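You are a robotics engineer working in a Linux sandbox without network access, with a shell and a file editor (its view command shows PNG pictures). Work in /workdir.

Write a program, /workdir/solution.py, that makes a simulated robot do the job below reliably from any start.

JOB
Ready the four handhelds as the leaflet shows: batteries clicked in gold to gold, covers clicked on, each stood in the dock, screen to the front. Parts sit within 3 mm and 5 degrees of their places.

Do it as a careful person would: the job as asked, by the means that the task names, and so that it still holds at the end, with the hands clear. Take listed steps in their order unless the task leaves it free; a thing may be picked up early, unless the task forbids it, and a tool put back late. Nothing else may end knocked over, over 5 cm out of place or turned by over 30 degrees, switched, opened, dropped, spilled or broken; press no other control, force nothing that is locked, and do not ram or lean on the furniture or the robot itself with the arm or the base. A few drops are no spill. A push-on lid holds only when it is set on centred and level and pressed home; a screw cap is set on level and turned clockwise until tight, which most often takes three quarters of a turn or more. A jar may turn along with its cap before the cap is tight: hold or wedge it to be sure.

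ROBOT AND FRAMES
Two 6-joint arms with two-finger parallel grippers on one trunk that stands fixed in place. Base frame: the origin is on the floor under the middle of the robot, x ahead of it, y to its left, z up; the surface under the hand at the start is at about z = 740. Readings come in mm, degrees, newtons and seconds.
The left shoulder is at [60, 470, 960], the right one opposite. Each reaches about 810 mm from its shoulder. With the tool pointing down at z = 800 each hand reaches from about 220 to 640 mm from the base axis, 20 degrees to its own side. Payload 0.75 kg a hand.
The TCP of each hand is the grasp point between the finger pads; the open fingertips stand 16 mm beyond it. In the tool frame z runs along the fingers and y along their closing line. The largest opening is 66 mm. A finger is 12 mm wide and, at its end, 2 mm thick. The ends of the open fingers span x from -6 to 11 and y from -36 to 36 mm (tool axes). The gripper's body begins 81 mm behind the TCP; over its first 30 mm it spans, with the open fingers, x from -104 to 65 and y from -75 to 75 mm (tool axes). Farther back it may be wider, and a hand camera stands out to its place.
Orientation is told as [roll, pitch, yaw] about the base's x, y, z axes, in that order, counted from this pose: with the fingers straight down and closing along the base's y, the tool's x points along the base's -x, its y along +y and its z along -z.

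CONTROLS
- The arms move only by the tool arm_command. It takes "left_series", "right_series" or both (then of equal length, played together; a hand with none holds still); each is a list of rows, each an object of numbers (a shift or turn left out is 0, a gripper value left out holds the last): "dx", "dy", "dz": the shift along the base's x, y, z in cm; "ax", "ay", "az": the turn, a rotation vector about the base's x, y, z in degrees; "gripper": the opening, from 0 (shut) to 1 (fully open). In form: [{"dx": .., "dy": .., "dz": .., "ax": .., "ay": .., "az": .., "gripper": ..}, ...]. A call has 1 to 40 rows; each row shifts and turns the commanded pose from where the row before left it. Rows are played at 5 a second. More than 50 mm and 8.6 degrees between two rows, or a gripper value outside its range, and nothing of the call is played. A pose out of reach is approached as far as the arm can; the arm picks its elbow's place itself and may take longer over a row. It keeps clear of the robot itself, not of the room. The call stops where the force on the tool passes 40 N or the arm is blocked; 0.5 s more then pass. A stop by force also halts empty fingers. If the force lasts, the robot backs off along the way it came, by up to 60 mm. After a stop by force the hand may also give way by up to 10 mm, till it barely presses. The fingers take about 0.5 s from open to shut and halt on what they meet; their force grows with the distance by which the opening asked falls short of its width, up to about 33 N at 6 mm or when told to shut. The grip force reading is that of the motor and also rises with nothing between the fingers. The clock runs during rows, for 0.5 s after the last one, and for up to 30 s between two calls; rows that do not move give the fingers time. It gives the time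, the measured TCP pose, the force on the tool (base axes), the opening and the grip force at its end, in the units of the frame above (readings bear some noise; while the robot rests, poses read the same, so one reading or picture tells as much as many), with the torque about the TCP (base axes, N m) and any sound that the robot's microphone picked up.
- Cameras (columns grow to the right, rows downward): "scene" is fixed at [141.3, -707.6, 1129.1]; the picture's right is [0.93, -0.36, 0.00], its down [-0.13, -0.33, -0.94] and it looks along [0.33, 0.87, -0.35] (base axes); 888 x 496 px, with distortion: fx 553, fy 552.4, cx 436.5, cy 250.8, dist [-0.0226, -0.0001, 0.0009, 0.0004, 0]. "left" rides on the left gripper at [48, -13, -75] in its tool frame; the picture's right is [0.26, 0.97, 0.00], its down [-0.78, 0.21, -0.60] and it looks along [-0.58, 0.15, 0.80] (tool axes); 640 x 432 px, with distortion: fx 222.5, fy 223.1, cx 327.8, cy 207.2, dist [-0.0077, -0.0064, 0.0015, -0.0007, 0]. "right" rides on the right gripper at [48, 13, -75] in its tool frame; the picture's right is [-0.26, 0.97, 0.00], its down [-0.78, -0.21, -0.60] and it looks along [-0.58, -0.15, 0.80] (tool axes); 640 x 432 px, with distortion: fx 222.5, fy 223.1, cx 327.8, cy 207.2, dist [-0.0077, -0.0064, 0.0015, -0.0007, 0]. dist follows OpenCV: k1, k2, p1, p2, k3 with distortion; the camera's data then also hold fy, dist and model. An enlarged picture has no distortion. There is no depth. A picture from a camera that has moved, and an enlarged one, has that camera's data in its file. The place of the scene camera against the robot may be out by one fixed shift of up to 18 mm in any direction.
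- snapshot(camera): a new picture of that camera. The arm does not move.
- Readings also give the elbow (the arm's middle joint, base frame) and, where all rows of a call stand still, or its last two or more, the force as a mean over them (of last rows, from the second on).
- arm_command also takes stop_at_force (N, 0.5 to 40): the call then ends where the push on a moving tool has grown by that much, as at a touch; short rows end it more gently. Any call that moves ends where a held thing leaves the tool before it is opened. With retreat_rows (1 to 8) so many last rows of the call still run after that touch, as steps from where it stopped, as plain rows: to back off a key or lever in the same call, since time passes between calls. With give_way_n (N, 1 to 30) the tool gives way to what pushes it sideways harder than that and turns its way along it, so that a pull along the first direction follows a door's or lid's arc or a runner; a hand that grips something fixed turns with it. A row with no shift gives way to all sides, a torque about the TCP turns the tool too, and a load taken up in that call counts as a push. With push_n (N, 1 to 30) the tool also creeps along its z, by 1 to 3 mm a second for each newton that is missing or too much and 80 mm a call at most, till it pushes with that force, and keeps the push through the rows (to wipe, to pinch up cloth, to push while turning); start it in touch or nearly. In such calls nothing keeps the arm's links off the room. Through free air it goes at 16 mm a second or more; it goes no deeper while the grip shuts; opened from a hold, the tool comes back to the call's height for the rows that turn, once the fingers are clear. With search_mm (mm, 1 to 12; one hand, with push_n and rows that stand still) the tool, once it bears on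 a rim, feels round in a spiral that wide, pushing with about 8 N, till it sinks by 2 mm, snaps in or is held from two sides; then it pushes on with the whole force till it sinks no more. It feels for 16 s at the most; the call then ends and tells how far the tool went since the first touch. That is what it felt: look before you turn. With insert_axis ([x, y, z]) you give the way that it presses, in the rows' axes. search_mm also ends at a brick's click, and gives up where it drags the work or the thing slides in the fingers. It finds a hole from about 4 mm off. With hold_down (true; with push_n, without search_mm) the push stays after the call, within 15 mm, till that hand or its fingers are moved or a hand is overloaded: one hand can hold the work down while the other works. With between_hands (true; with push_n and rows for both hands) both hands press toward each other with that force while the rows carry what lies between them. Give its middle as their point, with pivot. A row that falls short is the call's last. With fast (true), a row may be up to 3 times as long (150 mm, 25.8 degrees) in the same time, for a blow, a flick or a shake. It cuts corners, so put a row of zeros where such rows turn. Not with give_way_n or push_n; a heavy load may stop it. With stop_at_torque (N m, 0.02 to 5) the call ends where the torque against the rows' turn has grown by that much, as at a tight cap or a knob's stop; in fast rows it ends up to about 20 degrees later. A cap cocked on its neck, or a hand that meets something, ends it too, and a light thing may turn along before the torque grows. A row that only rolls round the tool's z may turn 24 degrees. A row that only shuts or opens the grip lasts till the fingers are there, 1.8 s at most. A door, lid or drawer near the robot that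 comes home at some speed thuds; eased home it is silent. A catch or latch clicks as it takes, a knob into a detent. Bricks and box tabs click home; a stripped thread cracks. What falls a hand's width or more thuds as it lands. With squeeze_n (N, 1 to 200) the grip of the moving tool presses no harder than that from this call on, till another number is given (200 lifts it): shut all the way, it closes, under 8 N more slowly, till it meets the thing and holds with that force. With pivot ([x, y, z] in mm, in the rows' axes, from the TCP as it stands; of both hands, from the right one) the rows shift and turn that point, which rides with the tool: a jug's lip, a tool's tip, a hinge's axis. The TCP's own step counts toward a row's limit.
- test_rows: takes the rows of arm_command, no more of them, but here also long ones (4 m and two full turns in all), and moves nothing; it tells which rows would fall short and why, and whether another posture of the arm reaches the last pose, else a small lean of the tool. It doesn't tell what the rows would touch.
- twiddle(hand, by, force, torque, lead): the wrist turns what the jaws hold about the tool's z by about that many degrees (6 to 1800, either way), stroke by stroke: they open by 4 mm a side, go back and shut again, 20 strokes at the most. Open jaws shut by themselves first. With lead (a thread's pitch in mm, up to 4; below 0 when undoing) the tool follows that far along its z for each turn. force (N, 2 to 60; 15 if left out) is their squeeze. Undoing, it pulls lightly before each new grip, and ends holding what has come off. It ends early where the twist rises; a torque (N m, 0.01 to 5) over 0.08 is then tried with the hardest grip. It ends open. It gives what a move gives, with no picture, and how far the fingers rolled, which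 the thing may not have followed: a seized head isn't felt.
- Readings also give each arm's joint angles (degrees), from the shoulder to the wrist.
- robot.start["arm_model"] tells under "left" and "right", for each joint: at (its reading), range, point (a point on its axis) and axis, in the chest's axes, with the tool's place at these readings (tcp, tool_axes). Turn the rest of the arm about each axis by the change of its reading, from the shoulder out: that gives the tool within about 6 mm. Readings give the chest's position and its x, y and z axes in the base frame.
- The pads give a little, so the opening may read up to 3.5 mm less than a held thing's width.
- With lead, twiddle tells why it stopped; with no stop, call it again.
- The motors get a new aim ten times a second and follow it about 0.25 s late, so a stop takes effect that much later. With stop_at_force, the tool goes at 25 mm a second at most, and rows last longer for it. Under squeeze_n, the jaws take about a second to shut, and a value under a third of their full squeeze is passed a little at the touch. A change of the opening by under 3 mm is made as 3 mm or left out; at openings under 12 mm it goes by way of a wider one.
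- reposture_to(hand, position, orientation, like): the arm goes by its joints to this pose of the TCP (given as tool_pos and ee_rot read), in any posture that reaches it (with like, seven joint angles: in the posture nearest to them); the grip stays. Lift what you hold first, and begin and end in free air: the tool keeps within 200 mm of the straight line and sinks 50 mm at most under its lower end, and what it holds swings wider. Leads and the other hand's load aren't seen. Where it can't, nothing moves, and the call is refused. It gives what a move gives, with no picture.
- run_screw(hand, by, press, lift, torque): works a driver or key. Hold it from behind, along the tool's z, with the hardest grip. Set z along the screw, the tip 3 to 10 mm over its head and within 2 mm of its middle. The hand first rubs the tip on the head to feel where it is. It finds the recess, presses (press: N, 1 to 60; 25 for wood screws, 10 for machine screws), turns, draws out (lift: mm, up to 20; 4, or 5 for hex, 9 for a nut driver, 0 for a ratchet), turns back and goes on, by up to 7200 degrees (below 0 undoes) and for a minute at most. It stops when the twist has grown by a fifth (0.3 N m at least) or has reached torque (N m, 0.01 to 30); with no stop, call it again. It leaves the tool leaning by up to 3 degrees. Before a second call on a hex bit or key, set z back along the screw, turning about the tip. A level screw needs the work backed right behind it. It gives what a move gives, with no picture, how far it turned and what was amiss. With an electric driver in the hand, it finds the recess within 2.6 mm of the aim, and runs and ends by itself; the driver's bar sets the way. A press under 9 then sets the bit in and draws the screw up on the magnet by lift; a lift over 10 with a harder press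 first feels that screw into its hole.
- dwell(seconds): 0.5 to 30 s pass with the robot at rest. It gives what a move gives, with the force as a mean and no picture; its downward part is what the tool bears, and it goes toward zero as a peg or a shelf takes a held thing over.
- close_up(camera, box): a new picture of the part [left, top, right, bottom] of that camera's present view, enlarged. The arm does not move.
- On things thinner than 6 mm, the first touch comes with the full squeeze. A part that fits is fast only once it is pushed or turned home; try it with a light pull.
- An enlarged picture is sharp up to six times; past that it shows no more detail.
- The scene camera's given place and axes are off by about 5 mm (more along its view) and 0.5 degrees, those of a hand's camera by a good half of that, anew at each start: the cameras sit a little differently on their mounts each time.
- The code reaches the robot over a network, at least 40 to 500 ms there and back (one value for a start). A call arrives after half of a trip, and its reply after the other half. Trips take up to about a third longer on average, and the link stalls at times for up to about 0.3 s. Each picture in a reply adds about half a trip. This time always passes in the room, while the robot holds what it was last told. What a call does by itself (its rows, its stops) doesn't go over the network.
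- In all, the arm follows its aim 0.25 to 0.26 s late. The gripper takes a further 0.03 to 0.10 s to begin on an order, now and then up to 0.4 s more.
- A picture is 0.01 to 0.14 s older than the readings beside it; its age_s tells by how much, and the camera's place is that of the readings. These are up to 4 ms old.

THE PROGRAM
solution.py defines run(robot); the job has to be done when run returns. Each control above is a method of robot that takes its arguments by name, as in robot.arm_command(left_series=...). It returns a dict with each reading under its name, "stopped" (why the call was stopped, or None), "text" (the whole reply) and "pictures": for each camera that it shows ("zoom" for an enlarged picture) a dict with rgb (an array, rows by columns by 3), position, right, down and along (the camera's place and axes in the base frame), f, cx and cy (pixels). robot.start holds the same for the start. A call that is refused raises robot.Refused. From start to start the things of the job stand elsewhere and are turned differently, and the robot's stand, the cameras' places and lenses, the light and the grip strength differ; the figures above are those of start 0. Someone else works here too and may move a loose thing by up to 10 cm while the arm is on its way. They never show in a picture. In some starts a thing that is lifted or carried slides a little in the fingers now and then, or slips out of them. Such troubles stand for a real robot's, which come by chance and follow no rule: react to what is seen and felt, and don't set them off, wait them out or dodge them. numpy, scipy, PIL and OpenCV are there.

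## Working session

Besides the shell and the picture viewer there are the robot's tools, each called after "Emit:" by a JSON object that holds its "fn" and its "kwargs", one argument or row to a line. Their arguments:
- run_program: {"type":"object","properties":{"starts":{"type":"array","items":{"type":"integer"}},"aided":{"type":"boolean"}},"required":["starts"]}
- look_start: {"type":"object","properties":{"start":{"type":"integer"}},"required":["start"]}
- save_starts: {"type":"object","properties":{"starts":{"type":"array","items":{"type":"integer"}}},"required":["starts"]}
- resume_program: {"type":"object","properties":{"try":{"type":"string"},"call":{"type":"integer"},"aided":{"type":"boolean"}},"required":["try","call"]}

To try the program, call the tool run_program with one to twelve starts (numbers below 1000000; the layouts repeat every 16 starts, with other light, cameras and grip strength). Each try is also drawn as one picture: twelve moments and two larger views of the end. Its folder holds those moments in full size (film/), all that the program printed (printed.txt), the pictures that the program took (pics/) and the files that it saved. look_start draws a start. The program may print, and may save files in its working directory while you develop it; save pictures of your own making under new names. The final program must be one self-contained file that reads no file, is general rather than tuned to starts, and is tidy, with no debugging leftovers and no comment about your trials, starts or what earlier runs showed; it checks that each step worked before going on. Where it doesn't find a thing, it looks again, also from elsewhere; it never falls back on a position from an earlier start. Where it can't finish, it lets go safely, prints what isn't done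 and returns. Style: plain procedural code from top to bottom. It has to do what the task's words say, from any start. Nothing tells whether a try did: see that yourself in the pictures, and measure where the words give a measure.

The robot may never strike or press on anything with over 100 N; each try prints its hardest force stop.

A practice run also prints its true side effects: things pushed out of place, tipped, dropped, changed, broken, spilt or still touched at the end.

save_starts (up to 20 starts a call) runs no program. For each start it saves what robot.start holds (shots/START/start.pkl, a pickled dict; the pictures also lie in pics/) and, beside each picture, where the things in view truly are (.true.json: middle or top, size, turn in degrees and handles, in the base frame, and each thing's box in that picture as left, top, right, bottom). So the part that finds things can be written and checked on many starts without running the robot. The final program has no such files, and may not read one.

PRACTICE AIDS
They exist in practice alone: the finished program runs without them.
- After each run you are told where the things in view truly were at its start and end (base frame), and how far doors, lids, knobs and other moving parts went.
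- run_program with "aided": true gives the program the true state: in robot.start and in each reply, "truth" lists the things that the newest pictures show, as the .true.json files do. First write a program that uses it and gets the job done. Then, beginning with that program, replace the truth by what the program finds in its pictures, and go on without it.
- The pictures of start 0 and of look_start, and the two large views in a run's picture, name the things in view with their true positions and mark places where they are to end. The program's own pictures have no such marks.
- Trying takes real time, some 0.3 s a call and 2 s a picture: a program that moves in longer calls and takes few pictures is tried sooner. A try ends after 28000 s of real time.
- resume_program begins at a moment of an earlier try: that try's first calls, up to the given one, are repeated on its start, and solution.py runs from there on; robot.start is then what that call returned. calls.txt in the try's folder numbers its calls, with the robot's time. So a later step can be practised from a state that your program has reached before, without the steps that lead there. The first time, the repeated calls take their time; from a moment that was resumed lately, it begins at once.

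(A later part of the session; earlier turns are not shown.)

```bash
cd /workdir; cat src/2_vision.py
```

```text
# ---------------------------------------------------------------- seeing

CONTRAST = np.array([0.5, 0.35, 0.45])
RAIL = 0.78     # the gripper's rail hides what lies farther below the optical axis than this slope
SCATTER = np.random.default_rng(0).uniform(-1, 1, (900, 6)) * (np.arange(900) > 0)[:, None]


def make_view(hand, picture):
    """A picture as yellowness, blueness and brightness, with the pixels that the fingers leave free."""
    rgb = cv2.GaussianBlur(picture["rgb"].astype(np.float32), (0, 0), 0.8)
    total = rgb.sum(2) + 30
    yellow = 3 * (rgb[..., :2].mean(2) - rgb[..., 2]) / total
    arm = ARMS[hand]
    view = {"hand": hand, "q": arm["q"], "width": arm["width"], "image": np.dstack([yellow, -yellow, np.log(total)]),
            "f": picture["f"], "centre": np.array([picture["cx"], picture["cy"]])}
    update_view(view)
    return view


def update_view(view):
    """Places the view's camera by the present calibration and masks the gripper."""
    hand = view["hand"]
    view["camera"] = tool_at(hand, view["q"]) @ mount(hand)
    free = np.ones(view["image"].shape[:2], np.uint8)
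    free[max(0, int(view["centre"][1] + RAIL * view["f"])):] = 0
    for side in (-1, 1):
        corners = project(view, apply(inv(mount(hand)), finger_sections(view["width"], side)))
        for k in range(len(corners) - 1):
            hull = cv2.convexHull(corners[k:k + 2].reshape(-1, 2).round().astype(np.int32))
            cv2.fillConvexPoly(free, hull, 0)
    free = cv2.erode(free, np.ones((5, 5), np.uint8), borderValue=0)
    view["free"] = free.astype(bool)


def project(view, points):
    return points[..., :2] / np.maximum(points[..., 2:], 5.0) * view["f"] + view["centre"]


def lookup(image, pixels, *channel):
    column = np.clip(pixels[..., 0] + 0.5, 0, image.shape[1] - 1).astype(int)
    row = np.clip(pixels[..., 1] + 0.5, 0, image.shape[0] - 1).astype(int)
    return image[(row, column, *channel)]


def entry(eye, rays, at, size):
    """At what multiple of its length each ray from the eye enters the box; infinite if it passes by."""
    start, rays = apply(inv(at), eye), rays @ at[:3, :3] + 1e-9
    a, b = (-size / 2 - start) / rays, (size / 2 - start) / rays
    enter, leave = np.minimum(a, b).max(-1), np.maximum(a, b).min(-1)
    return np.where((enter < leave) & (leave > 0), enter, np.inf)


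def hidden(eye, points, boxes):
    result = np.zeros(len(points), bool)
    for at, size in boxes:
        result |= entry(eye, points - eye, at, size) < 1
    return result


def facing_edges(view, model, at, boxes):
    """The model's edge points that no solid hides, in the camera's frame, with their outward directions."""
    local = inv(view["camera"]) @ at
    point = apply(local, model["point"])
    along, n1, n2 = [model[key] @ local[:3, :3].T for key in ("along", "n1", "n2")]
    ray = unit(point)
    a, b = (n1 * ray).sum(1), (n2 * ray).sum(1)
    out = unit(np.cross(along, ray))
    out *= np.sign((out * (n2 + n1 * model["outline"][:, None])).sum(1))[:, None]
    point = point + out * model["radius"][:, None]
    index = np.nonzero(np.where(model["outline"], a * b < 0, a < -0.12) & (point[:, 2] > 15))[0]
    index = index[~hidden(view["camera"][:3, 3], apply(view["camera"], point[index]), boxes)]
    return index, point[index], out[index]


def contrasts(view, model, at, boxes, steps):
    """The contrast across the model's edges after each of these steps, which are in its own axes."""
    index, point, out = facing_edges(view, model, at, boxes)
    if lookup(view["free"], project(view, point)).sum() < 8:
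        return np.zeros(len(steps))
    keep = slice(None, None, 1 + len(index) // 130)
    index, point, out = index[keep], point[keep], out[keep]
    local = inv(view["camera"]) @ at
    shift, turn = steps[:, :3] @ local[:3, :3].T, steps[:, 3:] @ local[:3, :3].T
    pixels = project(view, point + shift[:, None] + np.cross(turn[:, None], point - local[:3, 3]))
    across = unit(out[:, :2]) * np.maximum(1.5, np.clip(0.2 * steps[:, :3].max(), 0.7, 5) * view["f"] / point[:, 2:])
    channel = model["channel"][index]
    step = lookup(view["image"], pixels - across, channel) - lookup(view["image"], pixels + across, channel)
    return np.where(lookup(view["free"], pixels), np.tanh(step * model["sign"][index] / CONTRAST[channel]), 0.15).sum(1)


def rough_fit(views, model, at, boxes, spread):
    """Tries poses within the spread, in narrowing rounds, for the best contrast across the edges."""
    for scale in (2.0, 0.8, 0.3):
        steps = SCATTER * spread * scale
        at = at @ nudged(frame(), steps[sum(contrasts(view, model, at, boxes, steps) for view in views).argmax()])
    return at


def find_edges(view, model, at, boxes, reach):
    """Searches the picture across each visible edge point; gives the finds and how many were sought."""
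    index, point, out = facing_edges(view, model, at, boxes)
    pixels = project(view, point)
    free = lookup(view["free"], pixels)
    index, pixels, out = index[free], pixels[free], out[free]
    if not len(index):
        return index, pixels, out, 0
    across, offsets, rows = unit(out[:, :2]), np.arange(-reach - 2.0, reach + 3), np.arange(len(index))
    profile = 0
    for aside in (-1.5, 0, 1.5):
        line = (pixels + aside * across[:, ::-1] * [1, -1])[:, None] + offsets[:, None] * across[:, None]
        profile = profile + cv2.remap(view["image"], line.astype(np.float32), None, cv2.INTER_LINEAR,
                                      borderMode=cv2.BORDER_REPLICATE)[rows, :, model["channel"][index]]
    slope = (profile[:, :-2] - profile[:, 2:]) / 6 * model["sign"][index][:, None]
    left, middle, right, offsets = slope[:, :-2], slope[:, 1:-1], slope[:, 2:], offsets[2:-2]
    peak = (middle >= left) & (middle > right) & (middle > 0.025)
    merit = np.sqrt(np.where(peak, middle, 0)) * np.exp(-0.5 * (offsets / reach) ** 2)
    k = merit.argmax(1)
    left, middle, right, found = left[rows, k], middle[rows, k], right[rows, k], peak[rows, k]
    offset = offsets[k] + 0.5 * (left - right) / np.minimum(left - 2 * middle + right, -1e-9)
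    return index[found], (pixels + offset[:, None] * across)[found], out[found], len(index)


def edge_errors(view, model, at, index, pixels, out):
    """Pixel distances of the finds from the model's edges, and how a nudge of the model changes them."""
    camera = view["camera"]
    point = apply(at, model["point"][index])
    ray = np.c_[(pixels - view["centre"]) / view["f"], np.ones(len(index))]
    normal = unit(np.cross(model["along"][index] @ at[:3, :3].T @ camera[:3, :3], ray))
    normal *= np.sign((normal * out).sum(1))[:, None]
    local = apply(inv(camera), point)
    scale = view["f"] / local[:, 2] / np.linalg.norm(normal[:, :2], axis=1)
    slope = normal @ camera[:3, :3].T * scale[:, None]
    error = ((normal * local).sum(1) + model["radius"][index]) * scale
    return error, np.c_[slope, np.cross(point - at[:3, 3], slope)]


def fine_fit(views, model, at, boxes, guess, spread, reaches):
    """Least-squares fit of the edges, held to the guess by the spread."""
    axes = np.kron(np.eye(2), guess[:3, :3])
    prior = axes @ np.diag(spread ** -2.0) @ axes.T
    for reach in reaches:
        finds = [find_edges(view, model, at, boxes, reach) for view in views]
        index, sought = np.concatenate([find[0] for find in finds]), sum(find[3] for find in finds)
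        if len(index) < 10:
            return {"pose": at, "share": 0.0, "count": 0}
        for k in range(3):
            errors = [edge_errors(view, model, at, *find[:3]) for view, find in zip(views, finds)]
            error, slope = map(np.concatenate, zip(*errors))
            noise = max(0.6, reach / (3 + 2 * k))
            weight = model["weight"][index] / (noise ** 2 + error ** 2) / 4
            info = slope.T @ (slope * weight[:, None])
            at = nudged(at, -np.linalg.solve(info + prior, slope.T @ (weight * error) + prior @ difference(at, guess)))
    count = (np.abs(error) < np.maximum(1.0, 0.5 * np.linalg.norm(slope[:, :3], axis=1))).sum()
    return {"pose": at, "share": count / sought, "count": count, "info": info}


def spread_of(x, y, z, roll, pitch, yaw):
    """How far a guess may be off, in mm and degrees along the thing's own axes."""
    return np.array([x, y, z, roll * DEG, pitch * DEG, yaw * DEG])


def locate(views, thing, guess, spread, scope=1.0):
    """Fits the thing to the views near the guess, but not onto another of its kind; the scope widens the search."""
    from_below = all(apply(inv(guess), view["camera"][:3, 3])[2] < 0 for view in views)
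    model, own = model_of(thing, from_below)
    others = [box for other in THINGS if other is not thing and distance(other["pose"], guess) > 8
              for box in boxes_of(other)]
    at = rough_fit(views, model, guess, others + [(guess @ place, size) for place, size in own], spread * scope)
    for reaches in ((7, 4), (3, 3)):
        fit = fine_fit(views, model, at, others + [(at @ place, size) for place, size in own], guess, spread, reaches)
        at = fit["pose"]
    if any(distance(at, place) < 7 for place in other_places(thing)):
        fit.update(count=0, share=0.0)
    faint = thing["kind"] == "dock" or thing["kind"] in PARTS and (thing["on"] or from_below)
    fit["good"] = fit["count"] >= 14 and fit["share"] > (0.9 if fit["count"] < 24 else 0.5 if faint else 0.65)
    fit["merit"] = fit["count"] * fit["share"] ** 2
    return fit


def search(view, thing, spread, turn=frame()):
    guess = (flat(thing, thing["pose"]) if thing["kind"] == "dock" else thing["pose"]) @ turn
    return max((locate([view], thing, guess, spread, scope) for scope in (1, 0.5, 1.6)), key=lambda fit: fit["merit"])


def start_sketch(view):
    """Sorts the view's pixels by colour, and starts a sketch of what is known with the bare table."""
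    yellow, _, light = np.moveaxis(view["image"], 2, 0)
    table = view["free"] & (light >= np.percentile(light[view["free"]], 70))
    yellow, light = yellow - np.median(yellow[table]), light - np.median(light[table])
    colours = np.select([yellow > 0.27, yellow < 0.11 * light - 0.14, light < -0.45], [YELLOW, BLUE, DARK], LIGHT)
    pixels = np.dstack(np.indices(light.shape)[::-1])
    rays = np.dstack([(pixels - view["centre"]) / view["f"], np.ones(light.shape)]) @ view["camera"][:3, :3].T
    depth = view["free"] * (view["camera"][2, 3] - TABLE) / np.maximum(-rays[..., 2], 0.01)
    view.update(colours=np.uint8(colours), rays=np.float32(rays), depth=np.float32(depth),
                sketch=np.full(light.shape, LIGHT, np.uint8))


def sketch(view, thing):
    """Adds the thing's colours and depth to the view's sketch."""
    for at, size, colour in coloured_boxes(thing["kind"], thing["parts"], thing["pose"]):
        corners = project(view, apply(inv(view["camera"]), box_points(at, size, 1000)))
        (left, top), (right, bottom) = np.maximum([corners.min(0), corners.max(0) + 2], 0).astype(int)
        area = np.s_[top:bottom, left:right]
        depth = entry(view["camera"][:3, 3], view["rays"][area], at, size)
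        view["sketch"][area][depth < view["depth"][area]] = colour
        view["depth"][area] = np.minimum(depth, view["depth"][area])


def sketch_floor(view):
    """Adds the dark areas that run out of the picture: they lie beyond the table, or show better in another view."""
    dark = np.uint8(view["free"] & (view["colours"] == DARK) & (view["sketch"] != DARK))
    labels = cv2.connectedComponents(cv2.morphologyEx(dark, cv2.MORPH_OPEN, np.ones((5, 5), np.uint8)))[1]
    border = np.r_[labels[3], labels[-4], labels[:, 3], labels[:, -4]]
    view["sketch"][np.isin(labels, border[border > 0])] = DARK


def gains(views, skin, poses):
    """For a thing at each of the poses: how much more the sketches would get right, and how much they would change."""
    points, outs, colours = skin
    result = np.zeros((2, len(poses)))
    for view in views:
        local = inv(view["camera"]) @ poses
        seen = points @ local[:, :3, :3].swapaxes(1, 2) + local[:, None, :3, 3]
        facing = np.linalg.inv(local)[:, :3, 3] @ outs.T - (points * outs).sum(1)
        pixels, depth = project(view, seen), np.maximum(seen[..., 2], 5)
        shown, known = lookup(view["colours"], pixels), lookup(view["sketch"], pixels)
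        area = np.maximum(facing, 0) / depth ** 3 * (depth < lookup(view["depth"], pixels)) * (known != colours)
        result += [(area * (shown == colours) - area * (shown == known)).sum(1), area.sum(1)]
    return result


def candidates(view, kind, height, colours):
    """Where the view, but not its sketch, shows a level patch of these colours and the kind's size at this height."""
    cell = 6 if kind == "dock" else 4
    x, y = np.meshgrid(np.arange(120, 800, cell), np.arange(-760, 760, cell))
    local = apply(inv(view["camera"]), np.dstack([x, y, np.full(x.shape, height)]))
    near = np.linalg.norm(local, axis=2) < 2.3 * (view["camera"][2, 3] - height)
    fresh = view["free"] & np.isin(view["colours"], colours) & (view["colours"] != view["sketch"])
    value = np.float32(lookup(fresh, project(view, local)) & near)
    half = SIZE[kind][:2] / 2
    radius = int(np.hypot(*half) / cell) + 4
    u, v = np.mgrid[-radius:radius + 1, -radius:radius + 1][::-1] * cell
    yaws, scores = np.arange(0, 180, 5 if kind == "dock" else 10), []
    for cos, sin in zip(np.cos(yaws * DEG), np.sin(yaws * DEG)):
        beyond = np.maximum(np.abs(u * cos + v * sin) - half[0], np.abs(v * cos - u * sin) - half[1])
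        inside, ring = beyond < 0, (beyond > cell) & (beyond < 3.5 * cell)
        kernel = (inside / inside.sum() - ring / ring.sum()).astype(np.float32)
        scores.append(cv2.filter2D(value, -1, kernel, borderType=cv2.BORDER_CONSTANT))
    score, best, result = np.max(scores, 0), np.argmax(scores, 0), []
    while score.max() > 0.25 and len(result) < (1 if kind == "dock" else 8):
        k = np.unravel_index(score.argmax(), score.shape)
        result.append(frame(x[k], y[k], height - SIZE[kind][2] / 3, yaw=yaws[best[k]]))
        score[np.hypot(x - x[k], y - y[k]) < 40] = 0
    return result


def calibrate_mount(hand, views):
    """Places the camera against the fingers, whose outline shows in the brightest of many views."""
    edges, half = [], views[0]["width"] / 2
    for s in (-1, 1):
        near, far = np.array([8.4, s * half, 13.9]), np.array([-1.2, s * half, 13.9])
        for a, b, out in ((near + [0, s * 2.36, 0], [14.8, s * (half + 15.3), -17.1], [1, 0, 1]),
                          (near, far, [0, -s, 1]), (far, [-17.7, s * (half + 4.5), -32.1], [0, -s, 0])):
            edges.append((a, np.array(b), [-0.6, 0, -0.8], out, 0.0, False, LIGHT, -1, 1.0))
    view = dict(views[0], image=np.max([v["image"] for v in views], 0), camera=ARMS[hand]["mount"],
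                free=np.ones_like(views[0]["free"]))
    model, spread = sample_edges(edges, 1.5), spread_of(5, 5, 5, 0.05, 0.05, 0.05)
    fit = fine_fit([view], model, rough_fit([view], model, frame(), [], spread), [], frame(), spread, (10, 6, 4, 3, 3))
    if fit["share"] > 0.5:
        ARMS[hand]["mount shift"] = -fit["pose"][:3, 3]
    return fit["share"] > 0.5


def calibrate_arms(views):
    """Adjusts both arms' calibration and the things' places so that all sightings agree."""
    hands, n = list(ARMS), len(CAL_START)
    first_view = 2 * n + 3 * len(THINGS)
    shake = np.tile(spread_of(0.8, 0.8, 0.6, 0.2, 0.2, 0.1), len(views))
    prior = np.r_[np.tile(CAL_SPREAD, 2), np.tile([100, 100, 30 * DEG], len(THINGS)), shake] ** -2
    column = {id(thing): 2 * n + 3 * k for k, thing in enumerate(THINGS)}
    blocks = []
    for k, view in enumerate(views):
        hand, q = view["hand"], view["q"]
        tool, points, axes = chain(hand, q)
        camera = tool_at(hand, q) @ mount(hand)
        joints = np.r_[np.cross(axes, camera[:3, 3] - points).T, axes.T]
        by_mount = np.r_[np.zeros((3, 3)), tool[:3, :3]]
        by_cal = np.c_[joints, joints * weight_torques(hand, q), np.eye(6)[:, :3], by_mount]
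        for sighting in view["sightings"]:
            thing, seen = sighting["thing"], camera @ sighting["local"]
            lever, rows = np.eye(6), np.zeros((6, len(prior)))
            lever[:3, 3:] = np.cross(np.eye(3), seen[:3, 3] - camera[:3, 3]).T
            rows[:, n * hands.index(hand):][:, :n] = lever @ by_cal
            rows[:, first_view + 6 * k:][:, :6] = lever
            rows[:, column[id(thing)]:][:, :3] = -np.eye(6)[:, [0, 1, 5]]
            root = np.linalg.cholesky(sighting["info"] + 1e-6 * np.eye(6)).T
            blocks.append((root @ rows, root @ difference(seen, thing["pose"])))
    if not blocks:
        return
    rows, errors = np.array([b[0] for b in blocks]), np.array([b[1] for b in blocks])
    strayed = np.zeros(len(prior))
    strayed[:2 * n] = np.concatenate([ARMS[hand]["cal"] - CAL_START for hand in hands])
    weight = np.ones(len(blocks))
    for _ in range(5):
        weighted = (rows * weight[:, None, None]).reshape(-1, len(prior)).T
        step = -np.linalg.solve(weighted @ rows.reshape(-1, len(prior)) + np.diag(prior),
                                weighted @ errors.ravel() + prior * strayed)
        weight = 1 / (1 + ((rows @ step + errors) ** 2).sum(1) / 12)
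    for k, hand in enumerate(hands):
        ARMS[hand]["cal"] = ARMS[hand]["cal"] + step[n * k:n * k + n]
    for thing in THINGS:
        x, y, yaw = step[column[id(thing)]:][:3]
        thing["pose"] = nudged(thing["pose"], np.array([x, y, 0, 0, 0, yaw]))
    for view in views:
        update_view(view)
```

```bash
cd /workdir; cat src/1_base.py
```

```text
"""Readies four handhelds: batteries in, covers on, each stood in the dock.

Lengths are in mm and poses are 4x4 matrices in the base frame. Things are found by fitting the
edges of small models to hand-camera pictures. The same pictures calibrate the soft arms.
"""
from itertools import combinations, islice, permutations, product

import cv2
import numpy as np

DEG = np.pi / 180
TABLE = 740.0
SIDE = {"left": 1.0, "right": -1.0}
OTHER = {"left": "right", "right": "left"}

ARMS = {}       # hand -> readings, calibration and what it holds
THINGS = []     # what lies or stands on the table, each a dict with kind and pose
CLICKED = []    # the kinds of the parts that were heard to click in
MISSES = []     # the poses at which a thing could not be got hold of
GROUND = []     # points at which things were found to lie on the table


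class Mishap(Exception):
    """A step did not work: the table has to be looked over before going on."""


# ---------------------------------------------------------------- poses

def rot(vector):
    return cv2.Rodrigues(np.asarray(vector, float))[0]


def rotvec(matrix):
    return cv2.Rodrigues(np.ascontiguousarray(matrix[:3, :3]))[0].ravel()


def pose(rotation, position):
    result = np.eye(4)
    result[:3, :3], result[:3, 3] = rotation, position
    return result


def frame(x=0.0, y=0.0, z=0.0, roll=0.0, pitch=0.0, yaw=0.0):
    return pose(rot([0, 0, yaw * DEG]) @ rot([0, pitch * DEG, 0]) @ rot([roll * DEG, 0, 0]), [x, y, z])


def inv(p):
    return pose(p[:3, :3].T, -p[:3, :3].T @ p[:3, 3])


def apply(p, points):
    return np.asarray(points) @ p[:3, :3].T + p[:3, 3]


def shifted(p, vector):
    return pose(p[:3, :3], p[:3, 3] + vector)


def raised(p, height):
    return shifted(p, [0, 0, height])


def nudged(p, step):
    """The pose after a shift and a turn about its own origin, both in the outer axes."""
    return pose(rot(step[3:]) @ p[:3, :3], p[:3, 3] + step[:3])


def difference(a, b):
    """The step that nudges b onto a."""
    return np.r_[a[:3, 3] - b[:3, 3], rotvec(a[:3, :3] @ b[:3, :3].T)]


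def distance(a, b):
    return np.linalg.norm(a[:3, 3] - b[:3, 3])


def angle(a, b):
    return np.linalg.norm(difference(a, b)[3:]) / DEG


def unit(vectors):
    return vectors / (np.linalg.norm(vectors, axis=-1, keepdims=True) + 1e-12)


# ---------------------------------------------------------------- the arms

DOWN = frame(pitch=180)
UPPER_ARM, FOREARM, HAND = np.array([59.55, 0.0, 300.0]), 300.0, 199.8
JOINT_MIN = np.radians([-175, -104, 16, -175, 8, -175])
JOINT_MAX = np.radians([175, 70, 178, 175, 126, 175])

# Calibration of one arm: joint offsets, sag per N m, shift of the base, the camera's turn on its mount.
OFFSET, SAG, SHIFT, MOUNT = slice(0, 6), slice(6, 12), slice(12, 15), slice(15, 18)
CAL_START = np.r_[np.zeros(6), np.radians([0, 0, -0.12, -0.4, -0.4, 0]), np.zeros(6)]
CAL_SPREAD = np.r_[np.radians([0.8, 0.8, 0.8, 3, 3, 3, 0.01, 0.04, 0.08, 0.3, 0.2, 0.01]),
                   [6, 6, 5], np.radians([0.25, 0.25, 0.25])]


def shoulder(hand):
    return np.array([60.0, 470.0 * SIDE[hand], 960.0])


def chain(hand, q):
    """The tool's pose, and a point on the axis and the axis of every joint."""
    s = -SIDE[hand]
    r1 = rot([0, 0, s * q[0]])
    r3 = r1 @ rot([0, q[1] + q[2], 0])
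    r4 = r3 @ rot([0, 0, s * q[3]])
    r6 = r4 @ rot([0, q[4], 0]) @ rot([0, 0, s * q[5]])
    base = shoulder(hand)
    elbow = base + r1 @ rot([0, q[1], 0]) @ UPPER_ARM
    wrist = elbow + r3[:, 2] * FOREARM
    axes = np.array([[0, 0, s], r1[:, 1], r1[:, 1], s * r3[:, 2], r4[:, 1], s * r6[:, 2]])
    return pose(r6, wrist + r6[:, 2] * HAND), np.array([base, base, elbow, wrist, wrist, wrist]), axes


def joints_for(hand, tool):
    """Joint angles of the nominal arm, elbow up; beyond its reach the arm is stretched."""
    s = -SIDE[hand]
    wrist = tool[:3, 3] - HAND * tool[:3, 2] - shoulder(hand)
    upper, crook = np.linalg.norm(UPPER_ARM), np.arctan2(UPPER_ARM[0], UPPER_ARM[2])
    bend = np.arccos(np.clip((wrist @ wrist - upper ** 2 - FOREARM ** 2) / (2 * upper * FOREARM), -1, 1))
    q1 = np.arctan2(wrist[1], wrist[0])
    q2 = (np.arctan2(np.hypot(*wrist[:2]), wrist[2]) - crook
          - np.arctan2(FOREARM * np.sin(bend), upper + FOREARM * np.cos(bend)))
    q3 = bend + crook
    m = (rot([0, 0, q1]) @ rot([0, q2 + q3, 0])).T @ tool[:3, :3]
    return np.array([s * q1, q2, q3, s * np.arctan2(m[1, 2], m[0, 2]), np.arccos(np.clip(m[2, 2], -1, 1)),
                     s * np.arctan2(m[2, 1], -m[2, 0])])


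def weight_torques(hand, q):
    tool, points, axes = chain(hand, q)
    centres = np.array([(points[1] + points[2]) / 2, (points[2] + points[3]) / 2, apply(tool, [-10, 0, -115])])
    weights = np.array([7.8, 7.4, 7.4]) * (np.array([1, 2, 5]) >= np.arange(6)[:, None])
    levers = np.einsum("jk,jki->ji", weights, centres - points[:, None]) / 1000
    return levers[:, 0] * axes[:, 1] - levers[:, 1] * axes[:, 0]


def joint_errors(hand, q):
    cal = ARMS[hand]["cal"]
    return cal[OFFSET] + cal[SAG] * weight_torques(hand, q)


def tool_at(hand, q):
    """Where the tool truly is when the joints read q."""
    return shifted(chain(hand, q + joint_errors(hand, q))[0], ARMS[hand]["cal"][SHIFT])


def tool_now(hand):
    return tool_at(hand, ARMS[hand]["q"])


def mount(hand):
    arm = ARMS[hand]
    return nudged(arm["mount"], np.r_[arm["mount shift"], arm["cal"][MOUNT]])


def solve(hand, tool):
    """What the joints have to read for the tool to be truly at this pose."""
    q = joints_for(hand, shifted(tool, -ARMS[hand]["cal"][SHIFT]))
    return q - joint_errors(hand, q)


def spare(hand, tool):
    """Degrees left at the tightest joint, or mm left of the arm's length if that is less."""
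    cal = ARMS[hand]["cal"]
    tool = shifted(tool, -cal[SHIFT])
    q = joints_for(hand, tool) - cal[OFFSET]
    length = np.linalg.norm(UPPER_ARM) + FOREARM - np.linalg.norm(apply(tool, [0, 0, -HAND]) - shoulder(hand))
    return min((q - JOINT_MIN).min() / DEG, (JOINT_MAX - q).min() / DEG, length)


def read_tool(reply, hand):
    return frame(*reply[hand + "_tool_pos"], *reply[hand + "_ee_rot"]) @ DOWN


def read_camera(picture):
    u, _, vt = np.linalg.svd(np.array([picture["right"], picture["down"], picture["along"]]).T)
    return pose(u @ vt, picture["position"])


def take_readings(reply):
    for hand, arm in ARMS.items():
        arm.update(q=joints_for(hand, read_tool(reply, hand)), width=reply[hand + "_grip_width"],
                   force=np.array(reply[hand + "_force"]))
    return reply


def start_arms(start):
    for hand in SIDE:
        picture = start["pictures"][hand]
        ARMS[hand] = {"cal": CAL_START.copy(), "mount": inv(read_tool(start, hand)) @ read_camera(picture),
                      "mount shift": np.zeros(3), "lens": (picture["f"], np.array([picture["cx"], picture["cy"]])),
                      "held": None, "grasp": None, "clicked": False, "adrift": True}
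    take_readings(start)
    for hand, arm in ARMS.items():
        arm["aim"] = aim_for(hand, arm["q"])


# ---------------------------------------------------------------- shapes

# Cross-sections of a finger from its tip back: z, range of x, range of y beyond half the opening.
FINGER = [(14.5, (-2, 9), (0, 2.8)), (-17, (-13, 15.5), (2, 16)), (-33, (-19, 21), (3, 24)),
          (-52, (-23, 27), (3, 27)), (-78, (-30, 26), (0, 34))]

SIZE = {"handheld": np.array([55.8, 148, 20]), "battery": np.array([36, 58, 14.0]),
        "cover": np.array([45, 67, 12.5]), "dock": np.array([364, 106, 18.0])}
PARTS = ["battery", "cover"]
SEAT = {"battery": frame(0, 6, 12), "cover": frame(0, 6, 16.3)}     # in the handheld; +y is its gold, upper end
CUP_SIZE = np.array([72, 36, 42.0])
CUPS = [frame(88 * (k - 1.5), 4, 50.3, roll=-12) for k in range(4)]  # middle of each rim; -y is the dock's front
WALLS = [(0, 70.5, 34.6, 45), (90, 34.6, 70.5, 42), (180, 70.5, 34.6, 38), (270, 34.6, 70.5, 42)]
HALF_TURN = frame(yaw=180)
OVER = frame(pitch=180)                                              # turns a handheld over about its length
SLOTS = [cup @ frame(z=40, roll=90) @ OVER for cup in CUPS]          # a handheld that stands in the cup
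LEAN = frame(0, -74, -1.2, roll=3) @ frame(0, 74)                    # how it leans there when it is let go
YELLOW, BLUE, LIGHT, DARK = range(4)                                 # the first three are also picture channels
COLOUR = {"handheld": YELLOW, "battery": BLUE, "cover": DARK, "dock": DARK}

# Labels, panels and contacts as boxes that just stand out of a thing: middle, size and colour.
PATCHES = {"handheld": [((0, -52, 10), (34, 12, 0.4), LIGHT), ((0, 6, 10), (36, 58, 0.4), DARK),
                        ((0, 0, -10), (47, 137, 0.4), DARK)],
           "battery": [((0, -8, 7), (23, 31, 0.4), LIGHT), ((0, 23.2, 1.2), (28, 12, 12), LIGHT)]}


def finger_sections(width, side):
    return np.array([[[x, side * (width / 2 + y), z] for x in xs for y in ys] for z, xs, ys in FINGER])


def boxes_of(thing, at=None):
    """The thing as solid boxes, each a pose and a size."""
    at = thing["pose"] if at is None else at
    boxes = [(at, SIZE[thing["kind"]])] + [(at @ SEAT[part], SIZE[part]) for part in thing["parts"]]
    if thing["kind"] == "dock":
        boxes += [(at @ cup @ frame(z=-CUP_SIZE[2] / 2), CUP_SIZE) for cup in CUPS]
    return boxes


def box_points(at, size, step):
    """Points on the surface of a box."""
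    grid = np.array(list(product(*[np.linspace(-1, 1, 2 + int(side / step)) for side in size])))
    return apply(at, grid[np.abs(grid).max(1) == 1] * size / 2)


def coloured_boxes(kind, parts, at):
    """A thing as boxes, each a pose, a size and a colour."""
    boxes = [(*box, COLOUR[kind]) for box in boxes_of(new_thing(kind, at))]
    boxes += [(at @ frame(*middle), np.array(size), colour) for middle, size, colour in PATCHES.get(kind, [])]
    return boxes + [box for part in parts for box in coloured_boxes(part, [], at @ SEAT[part])]


def skin_of(thing):
    """Points strewn evenly over the thing's surface, with their outward directions and colours."""
    boxes, rng, skin = coloured_boxes(thing["kind"], thing["parts"], frame()), np.random.default_rng(0), []
    for (at, size, colour), out in product(boxes, np.r_[np.eye(3), -np.eye(3)]):
        count = 130 * size[out == 0].prod() / SIZE[thing["kind"]][:2].prod()
        for point in apply(at, np.where(out, out, rng.uniform(-1, 1, (round(count), 3))) * size / 2):
            if all((np.abs(apply(inv(other), point)) > extent / 2 - 0.01).any() for other, extent, _ in boxes):
                skin.append((point, at[:3, :3] @ out, colour))
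    return [np.array(column) for column in zip(*skin)]


def outline_edges(at, size, radius, channel, sign, foot=1.0):
    """Edges of a rounded box, seen where they form its outline; foot weighs those of the underside."""
    edges, half, axes = [], size / 2 - radius, np.eye(3)
    for k, si, sj in product(range(3), (-1, 1), (-1, 1)):
        n1, n2 = si * axes[(k + 1) % 3], sj * axes[(k + 2) % 3]
        middle, along = (n1 + n2) * half, axes[k] * half
        weight = foot if (n1 + n2)[2] < 0 else 1.0
        if weight:
            edges.append((apply(at, middle - along), apply(at, middle + along), at[:3, :3] @ n1, at[:3, :3] @ n2,
                          radius, True, channel, sign, weight))
    return edges


def patch_edges(at, width, length, channel, sign, sides=4):
    """Edges of a rectangle on a face that looks along the z of at; the fourth side is the one at +y."""
    half = np.array([width, length, 0]) / 2
    edges = []
    for out in np.array([[1, 0, 0], [-1, 0, 0], [0, -1, 0], [0, 1, 0]])[:sides]:
        along = np.abs(out[[1, 0, 2]]) * half
        edges.append((apply(at, out * half - along), apply(at, out * half + along), at[:3, 2], at[:3, :3] @ out,
                      0.0, False, channel, sign, 1.0))
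    return edges


def battery_edges(at):
    edges = outline_edges(at, SIZE["battery"], 1.4, BLUE, 1) + patch_edges(at @ frame(0, -8, 7.1), 22.2, 30.2, BLUE, -1)
    for x in (-10, 0, 10):
        edges += patch_edges(at @ frame(x, 23.5, 7.2), 6.1, 11, BLUE, -1, sides=3)
    return edges


def cover_edges(at):
    edges = outline_edges(at, SIZE["cover"], 1.5, LIGHT, -1, foot=0.15)
    for y in (-12, -6, 0, 6, 12):
        edges += patch_edges(at @ frame(0, y, 6.75), 24, 1.6, LIGHT, 1)[2:]
    return edges


def underside_edges(kind):
    """From below, a battery shows only the gold on its end, and a cover the dark inner walls of its hollow."""
    if kind == "battery":
        gold = [edge for x in (-10, 0, 10)
                for edge in patch_edges(frame(x, 29.1, roll=-90), 6.1, 11, BLUE, -1, sides=2)]
        return outline_edges(OVER, SIZE[kind], 1.4, BLUE, 1) + gold
    edges = outline_edges(OVER, SIZE[kind], 1.5, LIGHT, -1, foot=0.15)
    for turn in range(0, 360, 90):
        length, depth = (37.5, 60) if turn % 180 == 0 else (60, 37.5)
        edges += patch_edges(frame(yaw=turn) @ frame(0, depth / 2, -1.5, roll=90), length - 4, 9.5, LIGHT, -1)[2:]
    return edges


def handheld_edges(parts):
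    edges = (outline_edges(frame(), SIZE["handheld"], 4.5, YELLOW, 1)
             + patch_edges(frame(0, -52, 10.1), 34.1, 12.1, YELLOW, -1)             # the label
             + patch_edges(OVER @ frame(0, 0, 10.1), 46.8, 136.6, YELLOW, -1)       # the front panel
             + patch_edges(OVER @ frame(0, 30.4, 10.1), 42.2, 66.6, LIGHT, 1)       # the screen
             + patch_edges(OVER @ frame(0, -15.9, 10.1), 26, 9.4, YELLOW, 1))       # the orange key
    if "cover" in parts:
        return edges + cover_edges(SEAT["cover"])
    if "battery" in parts:
        return edges + battery_edges(SEAT["battery"])
    edges += patch_edges(frame(0, 6.1, 4.9), 36.6, 58.4, YELLOW, -1)
    for x in (-10, 0, 10):
        edges += patch_edges(frame(x, 29.5, 5.2), 6.1, 9.1, LIGHT, 1)
    return edges


def dock_edges():
    edges = outline_edges(frame(z=1), SIZE["dock"] - [0, 0, 2], 4, LIGHT, -1, foot=0.15)
    for cup in CUPS:
        for turn, width, depth, height in WALLS:
            wall = cup @ frame(yaw=turn) @ frame(0, -depth / 2, -height / 2, roll=90)
            edges += patch_edges(wall, width, height, LIGHT, -1)[2 * bool(turn % 180):]
        edges += patch_edges(cup @ frame(0, -17.5, -17.3, roll=90), 14, 14, LIGHT, -1)       # the number
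        for x in (-10, 0, 10):
            edges += patch_edges(cup @ frame(x, 0, -33.5), 4.5, 4.5, YELLOW, 1)              # the contacts
    return edges


def sample_edges(edges, step):
    """Edges as arrays of points along them."""
    counts = [max(2, int(np.linalg.norm(e[1] - e[0]) / step)) for e in edges]
    start, end, *rest = [np.repeat(np.array(column), counts, axis=0) for column in zip(*edges)]
    share = np.concatenate([(np.arange(n) + 0.75) / (n + 0.5) for n in counts])[:, None]
    model = dict(zip(("n1", "n2", "radius", "outline", "channel", "sign", "weight"), rest))
    return dict(model, point=start + share * (end - start), along=unit(end - start))


def model_of(thing, from_below=False):
    """The thing's edge points, and the boxes by which it hides its own edges."""
    kind, parts = thing["kind"], thing["parts"]
    if kind == "handheld":
        rim = [(frame(22.5 * s, 0, 8), np.array([8, 100, 4])) for s in (-1, 1)]
        rim += [(frame(0, 6.1 + 33.4 * s, 8), np.array([50, 8, 4])) for s in (-1, 1)]
        solid = [(frame(z=-2.5), np.array([51, 143, 11]))] + [(SEAT[part], SIZE[part] - 1.6) for part in parts[-1:]]
        return sample_edges(handheld_edges(parts), 3), rim + solid
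    if kind == "dock":
        walls = [(cup @ frame(yaw=turn) @ frame(0, 3 - depth / 2, -height / 2 - 1), np.array([width - 2, 4, height]))
                 for cup in CUPS for turn, width, depth, height in WALLS]
        return sample_edges(dock_edges(), 4), walls
    if from_below:
        return sample_edges(underside_edges(kind), 3), []
    return sample_edges(battery_edges(frame()) if kind == "battery" else cover_edges(frame()), 3), []


def new_thing(kind, at, parts=(), slot=None, on=None):
    """A handheld may have parts and stand in a slot of the dock; a thing that is not seated may be on another."""
    return {"kind": kind, "pose": at, "parts": list(parts), "slot": slot, "on": on}


def things(kind):
    return [thing for thing in THINGS if thing["kind"] == kind]


def other_places(thing):
    """The poses of the other things of its kind, loose or fitted."""
    fitted = [other["pose"] @ SEAT[thing["kind"]] for other in THINGS if thing["kind"] in other["parts"]]
    return fitted + [other["pose"] for other in things(thing["kind"]) if other is not thing]


def docked():
    return [handheld for handheld in things("handheld") if handheld["slot"] is not None]


def undocked():
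    return [handheld for handheld in things("handheld") if handheld["parts"] == PARTS and handheld["slot"] is None]


def slot_pose(slot):
    return things("dock")[0]["pose"] @ SLOTS[slot]


def forget(thing):
    THINGS[:] = [other for other in THINGS if other is not thing]


def inset(at):
    """How far the pose lies within the area that is known to be table."""
    return cv2.pointPolygonTest(cv2.convexHull(np.float32(GROUND)), (float(at[0, 3]), float(at[1, 3])), True)


def flat(thing, at):
    """The pose of the thing when it lies level on the table near this pose, with the same face up."""
    level = frame(at[0, 3], at[1, 3], yaw=np.arctan2(-at[0, 1], at[1, 1]) / DEG, pitch=180 * (at[2, 2] < 0))
    return raised(level, TABLE - min(place[2, 3] - size[2] / 2 for place, size in boxes_of(thing, level)))
```

```bash
cd /workdir; cat src/6_steps.py
```

```text
# ---------------------------------------------------------------- handling things

ON_TABLE = spread_of(5, 5, 3, 0.7, 0.7, 4)
ON_TOP = spread_of(5, 5, 4, 3, 3, 4)
STANDING = spread_of(7, 7, 3, 0.6, 0.6, 1.5)       # for the dock, which is taken to be level
NEARLY = spread_of(2, 2, 1.5, 0.5, 0.5, 1.5)
IN_FINGERS = spread_of(1.5, 3, 2.5, 5, 2, 2)
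FROM_AFAR = spread_of(7, 7, 7, 2.5, 2.5, 2.5)      # for a thing that was last seen in another posture of the arms
RIM = {"battery": 5.0, "cover": 9.0}               # how far above its seat a part rests that has missed it
DOCK_BIAS = 1.1                                    # the dock's dark edges make it look so much nearer than it is
AIMS = [(0, 0), (0, 0), (0.7, 0.7), (-0.7, -0.7), (0.7, -0.7), (-0.7, 0.7), (0, 0)]


def see(view, thing, spread):
    """Corrects the thing's pose from the view; tells whether it was found.

    A fit far from the expected pose has to be a clear one. The dock's dark back and a thing between the fingers
    show fewer of their edges.
    """
    fit = search(view, thing, spread)
    if not fit["good"]:
        wide = search(view, thing, 2.5 * spread)
        needed = 0.38 if thing["kind"] == "dock" else 0.5 if any(arm["held"] is thing for arm in ARMS.values()) else 1
        if wide["good"] and wide["share"] > 0.8 and wide["count"] > fit["count"]:
            fit = wide
        elif fit["count"] < 50 or fit["share"] < needed:
            return False
    thing["pose"] = fit["pose"]
    for hand, arm in ARMS.items():
        if arm["held"] is thing:
            arm["grasp"] = inv(thing["pose"]) @ tool_now(hand)
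    return True


def inspect(robot, hand, thing=None, spread=None):
    """Looks at what the hand holds and at another thing, and corrects their poses."""
    sought = [pair for pair in ((ARMS[hand]["held"], IN_FINGERS), (thing, spread)) if pair[0]]
    view = look_at(robot, hand, *[boxes_of(thing)[0] for thing, _ in sought])
    for thing, spread in sought:
        if not see(view, thing, spread):
            raise Mishap(f"the {thing['kind']} is not where it was")


def close_in(robot, hand, goal, back, gap):
    if not approach(robot, hand, goal, back, gap, stride=5):
        raise Mishap(f"something is in the way of the {hand} hand")


def holds(hand, thing):
    return abs(ARMS[hand]["width"] - SIZE[thing["kind"]][0] + 1) < 4


def close_on(robot, hand, thing):
    set_grip(robot, hand, 0)
    if not holds(hand, thing):
        set_grip(robot, hand, opening_for(thing))
        raise Mishap(f"the {hand} hand did not get hold of the {thing['kind']}")
    ARMS[hand].update(held=thing, grasp=inv(thing["pose"]) @ tool_now(hand))


def hover_over(robot, hand, thing, tool, width):
    """Brings the hand over a thing and corrects its pose. Only from so near is it plain which way round it lies."""
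    park(robot, OTHER[hand])
    set_grip(robot, hand, width)
    travel(robot, hand, raised(thing["pose"] @ tool, HOVER))
    view, spread = look_at(robot, hand, boxes_of(thing)[0]), ON_TABLE if is_flat(thing) else ON_TOP
    found = see(view, thing, spread)
    fits = [search(view, thing, spread, turn) for turn in (TURNS if thing["kind"] in PARTS else ENDS)]
    best = max(fits, key=worth)
    if best["share"] > 0.8 and worth(best) > 1.5 * fits[0]["merit"]:
        thing["pose"] = best["pose"]
        raise Mishap(f"the {thing['kind']} lies another way round")
    if not found and misses(thing) < 2:
        MISSES.append(thing["pose"])
        raise Mishap(f"the {thing['kind']} is not where it was")


def pick(robot, hand, thing, grasp):
    hover_over(robot, hand, thing, grasp, opening_for(thing))
    MISSES.append(thing["pose"])
    close_in(robot, hand, thing["pose"] @ grasp, UP, 22)
    inspect(robot, hand, thing, NEARLY)
    close_in(robot, hand, thing["pose"] @ grasp, UP, 0)
    close_on(robot, hand, thing)
    MISSES.pop()
    thing.update(on=None, origin=thing["pose"])
    back_off(robot, hand, UP * 35)
    inspect(robot, hand)


def let_go(robot, hand, back):
    """Eases the push, opens and draws back."""
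    arm = ARMS[hand]
    back_off(robot, hand, np.zeros(3))
    set_grip(robot, hand, opening_for(arm["held"]))
    arm["held"] = None
    back_off(robot, hand, back * HOVER)


def lower(robot, hand, at):
    """Lowers what the hand holds until it rests; tells whether that is at this pose."""
    ARMS[hand]["clicked"] = False
    goal = at @ ARMS[hand]["grasp"]
    if approach(robot, hand, goal, UP, 2):
        press(robot, hand, UP, 6)
    return offset_from(hand, goal, UP)[0] < 8


def set_down(robot, hand, spots):
    """Lays what the hand holds on the first of the spots that it reaches and finds empty, or else right below."""
    arm = ARMS[hand]
    thing = arm["held"]
    for spot in islice((spot for spot in spots if strain(hand, raised(spot @ arm["grasp"], 4), thing) < 12), 4):
        travel(robot, hand, raised(spot @ arm["grasp"], HOVER))
        if lower(robot, hand, spot):
            break
        back_off(robot, hand, UP * HOVER)
    else:
        lower(robot, hand, raised(thing["pose"], -clearance_now(hand)))
    let_go(robot, hand, UP)
    thing["pose"] = flat(thing, thing["pose"])


def drag(robot, hand, thing, touch, shift):
    """Presses the shut fingertips on the thing and slides it. One that lay askew may come to lie anyhow."""
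    lay_flat = is_flat(thing)
    hover_over(robot, hand, thing, touch, OPEN)
    ARMS[hand]["clicked"] = False
    set_grip(robot, hand, 0)
    approach(robot, hand, thing["pose"] @ touch, UP, 2)
    press(robot, hand, UP, 7)
    slide(robot, hand, shift)
    thing["pose"] = shifted(thing["pose"], shift)
    back_off(robot, hand, UP * HOVER)
    set_grip(robot, hand, OPEN)
    if lay_flat:
        inspect(robot, hand, thing, ON_TABLE * 2)
    else:
        survey(robot)


def bring(robot, hand, handheld, place, gap):
    """Brings the held part over a place on the handheld, to within the gap; gives the tool's pose at the place."""
    for spread, left in ((ON_TABLE, 10), (NEARLY, 0)):
        inspect(robot, hand, handheld, spread)
        goal = handheld["pose"] @ place @ ARMS[hand]["grasp"]
        if spare(hand, goal) < 1:
            raise Mishap(f"the {hand} hand cannot reach the handheld")
        approach(robot, hand, goal, UP, gap + left, stride=6)
    return goal


def leave_in_seat(robot, hand, part, handheld):
    """Lets the part go; if it has clicked and stayed in by then, it counts as one with the handheld."""
    part["on"] = handheld
    try:
        let_go(robot, hand, UP)
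    finally:
        if ARMS[hand]["clicked"]:
            forget(part)
            handheld["parts"] = handheld["parts"] + [part["kind"]]
            CLICKED.append(part["kind"])


def fit_part(robot, hand, part, handheld, seat):
    """Lowers the part into its seat, anew if it lands on the rim, and presses it until it clicks.

    A part that is in but does not click is left there, to be taken up with a better hold.
    """
    arm, kind = ARMS[hand], part["kind"]
    arm["clicked"] = False
    for x, y in AIMS:
        goal = bring(robot, hand, handheld, seat @ frame(x, y), RIM[kind] + 2)
        press(robot, hand, UP, 9)
        if arm["clicked"] or offset_from(hand, goal, UP)[0] < RIM[kind] / 2:
            break
        back_off(robot, hand, np.zeros(3))
        back_off(robot, hand, UP * 32)
    else:
        raise Mishap(f"the {kind} does not go into its seat")
    try:
        press(robot, hand, UP, 32)
    finally:
        leave_in_seat(robot, hand, part, handheld)
    inspect(robot, hand, handheld, ON_TABLE)


def hangs_on(robot, hand, part, handheld):
    """Whether the handheld has come up with the part that was lifted from it."""
    lifted = dict(handheld, pose=part["pose"] @ inv(part["origin"]) @ handheld["pose"])
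    view = look_at(robot, hand, boxes_of(lifted)[0])
    return worth(search(view, lifted, IN_FINGERS)) > search(view, handheld, NEARLY)["merit"]


def move_part(robot, hand, grasp, part, handheld, place):
    """Takes a part to its seat in the handheld, or to a rest on it. One that lifts a handheld has clicked unheard."""
    kind = part["kind"]
    pick(robot, hand, part, grasp)
    under = [other for other in needing(kind) if distance(part["origin"], other["pose"] @ SEAT[kind]) < 7]
    if under and hangs_on(robot, hand, part, under[0]):
        lower(robot, hand, part["origin"])
        ARMS[hand]["clicked"] = True
        leave_in_seat(robot, hand, part, under[0])
        return
    travel(robot, hand, raised(handheld["pose"] @ place @ ARMS[hand]["grasp"], 42))
    if any(angle(place, seat) < 1 for seat in seats(kind)):
        fit_part(robot, hand, part, handheld, place)
    else:
        bring(robot, hand, handheld, place, 3)
        lower(robot, hand, handheld["pose"] @ place)
        part["on"] = handheld
        let_go(robot, hand, UP)


def hand_over(robot, giver, grasp, slot=None):
    """The other hand takes the held thing by this grasp."""
    taker, thing = OTHER[giver], ARMS[giver]["held"]
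    meeting = plan_meeting(giver, ARMS[giver]["grasp"], grasp, thing, slot)
    if meeting is None:
        raise Mishap("the hands cannot meet")
    travel(robot, giver, meeting @ ARMS[giver]["grasp"])
    set_grip(robot, taker, OPEN)
    travel(robot, taker, thing["pose"] @ grasp @ frame(z=-68))
    for spread, gap in ((FROM_AFAR, 36), (NEARLY, 0)):
        inspect(robot, taker, thing, spread)
        goal = thing["pose"] @ grasp
        close_in(robot, taker, goal, -goal[:3, 2], gap)
    close_on(robot, taker, thing)
    let_go(robot, giver, -tool_now(giver)[:3, 2])
    park(robot, giver)
    inspect(robot, taker)


def turn_over(robot, hand, grasp, other_grasp, thing):
    """Passes a thing that lies upside down to the other hand, which lays it down the right way up."""
    pick(robot, hand, thing, grasp)
    hand_over(robot, hand, other_grasp)
    set_down(robot, OTHER[hand], free_spots(thing, frame(420, -200 * SIDE[hand])))
    survey(robot)


def check_whole(handheld):
    if handheld["parts"] != PARTS:
        raise Mishap("a part of the handheld has come loose")


def dock(robot, hand, slot):
    """Slides the held handheld down a cup and lets it lean on the rear wall."""
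    arm, handheld, base = ARMS[hand], ARMS[hand]["held"], things("dock")[0]
    place = SLOTS[slot] @ frame(0, -74, 0.7 - DOCK_BIAS * face_of(arm["grasp"]), roll=-2.5) @ frame(0, 74)
    up = slot_pose(slot)[:3, 1]
    travel(robot, hand, shifted(base["pose"] @ place @ arm["grasp"], up * (INSERTION + 10)))
    arm["clicked"] = False
    for _ in range(4):
        for gap in (46, 2):
            check_whole(handheld)
            inspect(robot, hand, base, STANDING)
            goal = base["pose"] @ place @ arm["grasp"]
            approach(robot, hand, goal, up, gap, stride=8)
        press(robot, hand, up, 6)
        if 2.5 < offset_from(hand, goal, up)[0] < 15:
            press(robot, hand, up, 14)
        inspect(robot, hand, base, STANDING)
        if stands_at(handheld, place, 4) and handheld["parts"] == PARTS:
            break
        back_off(robot, hand, up * (INSERTION + 5 - offset_from(hand, goal, up)[0]))
    else:
        raise Mishap("the handheld does not go into the dock")
    let_go(robot, hand, -tool_now(hand)[:3, 2])
    handheld["pose"] = slot_pose(slot) @ LEAN
    view = look_at(robot, hand, boxes_of(handheld)[0], boxes_of(base)[1 + slot])
    if not (see(view, base, STANDING) and see(view, handheld, AS_LEFT) and stands_at(handheld, SLOTS[slot] @ LEAN)):
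        raise Mishap("the handheld does not stand properly in the dock")
    handheld["slot"] = slot


def move_handheld(robot, hand, grasp, other_grasp, handheld, target):
    """Takes a handheld into a slot of the dock, or to a spot from which it can be docked."""
    pick(robot, hand, handheld, grasp)
    check_whole(handheld)
    if other_grasp is not None:
        hand_over(robot, hand, other_grasp, target)
        hand = OTHER[hand]
    if isinstance(target, int):
        dock(robot, hand, target)
    else:
        set_down(robot, hand, [target])


# ---------------------------------------------------------------- the job

ROUNDS = 16     # how often the table is looked over at the most
MOVES = 30      # how many moves are made at the most before it is looked over again


def withdraw(robot):
    """Gets both hands clear, and lays down what they still hold."""
    for hand, arm in sorted(ARMS.items(), key=lambda item: bool(item[1]["held"])):
        thing = arm["held"]
        if thing:
            set_grip(robot, hand, 0)
        if not (thing and holds(hand, thing)):
            arm["held"] = None
            if clearance_now(hand) < 25:
                back_off(robot, hand, -tool_now(hand)[:3, 2] * HOVER)
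            forget(thing)
            park(robot, hand)
            continue
        if clearance_now(hand) < 15:
            back_off(robot, hand, (thing["pose"][:3, 1] if thing["pose"][2, 1] > 0.8 else UP) * HOVER)
        face = thing["origin"]
        set_down(robot, hand, free_spots(thing, face if face[2, 2] * face_of(arm["grasp"]) > 0 else face @ OVER))


def next_move():
    """The step that brings the job on, with its arguments: batteries come first, then covers, then the dock."""
    for_parts = [(move_part, plan_part), (turn_over, plan_turn), (turn_over, plan_handheld_turn), (drag, plan_drag)]
    plans = [(step, plan, [kind]) for kind in PARTS for step, plan in for_parts]
    for step, plan, subject in plans + [(move_handheld, plan_handheld, []), (drag, plan_drag, ["handheld"])]:
        arguments = plan(*subject)
        if arguments:
            return step, arguments
    return None, None


def work(robot):
    """Goes on with the job for as long as a move can be found; tells whether any was made."""
    for count in range(MOVES):
        step, arguments = next_move()
        if not step:
            return count > 0
        step(robot, *arguments)
    return True


def report():
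    """Prints what is not done."""
    for kind in PARTS:
        if CLICKED.count(kind) < COUNT:
            print(f"Not done: {COUNT - CLICKED.count(kind)} of the handhelds have no {kind} clicked in.")
    if len(docked()) < COUNT:
        print(f"Not done: {COUNT - len(docked())} of the handhelds do not stand in the dock.")


def run(robot):
    start_arms(robot.start)
    for _ in range(ROUNDS):
        try:
            if THINGS:
                withdraw(robot)
            survey(robot)
            if not work(robot):
                break
        except (Mishap, robot.Refused) as mishap:
            print(f"Looking the table over again: {mishap}.")
    try:
        withdraw(robot)
    except (Mishap, robot.Refused) as mishap:
        print(f"The hands are not clear: {mishap}.")
    report()
```

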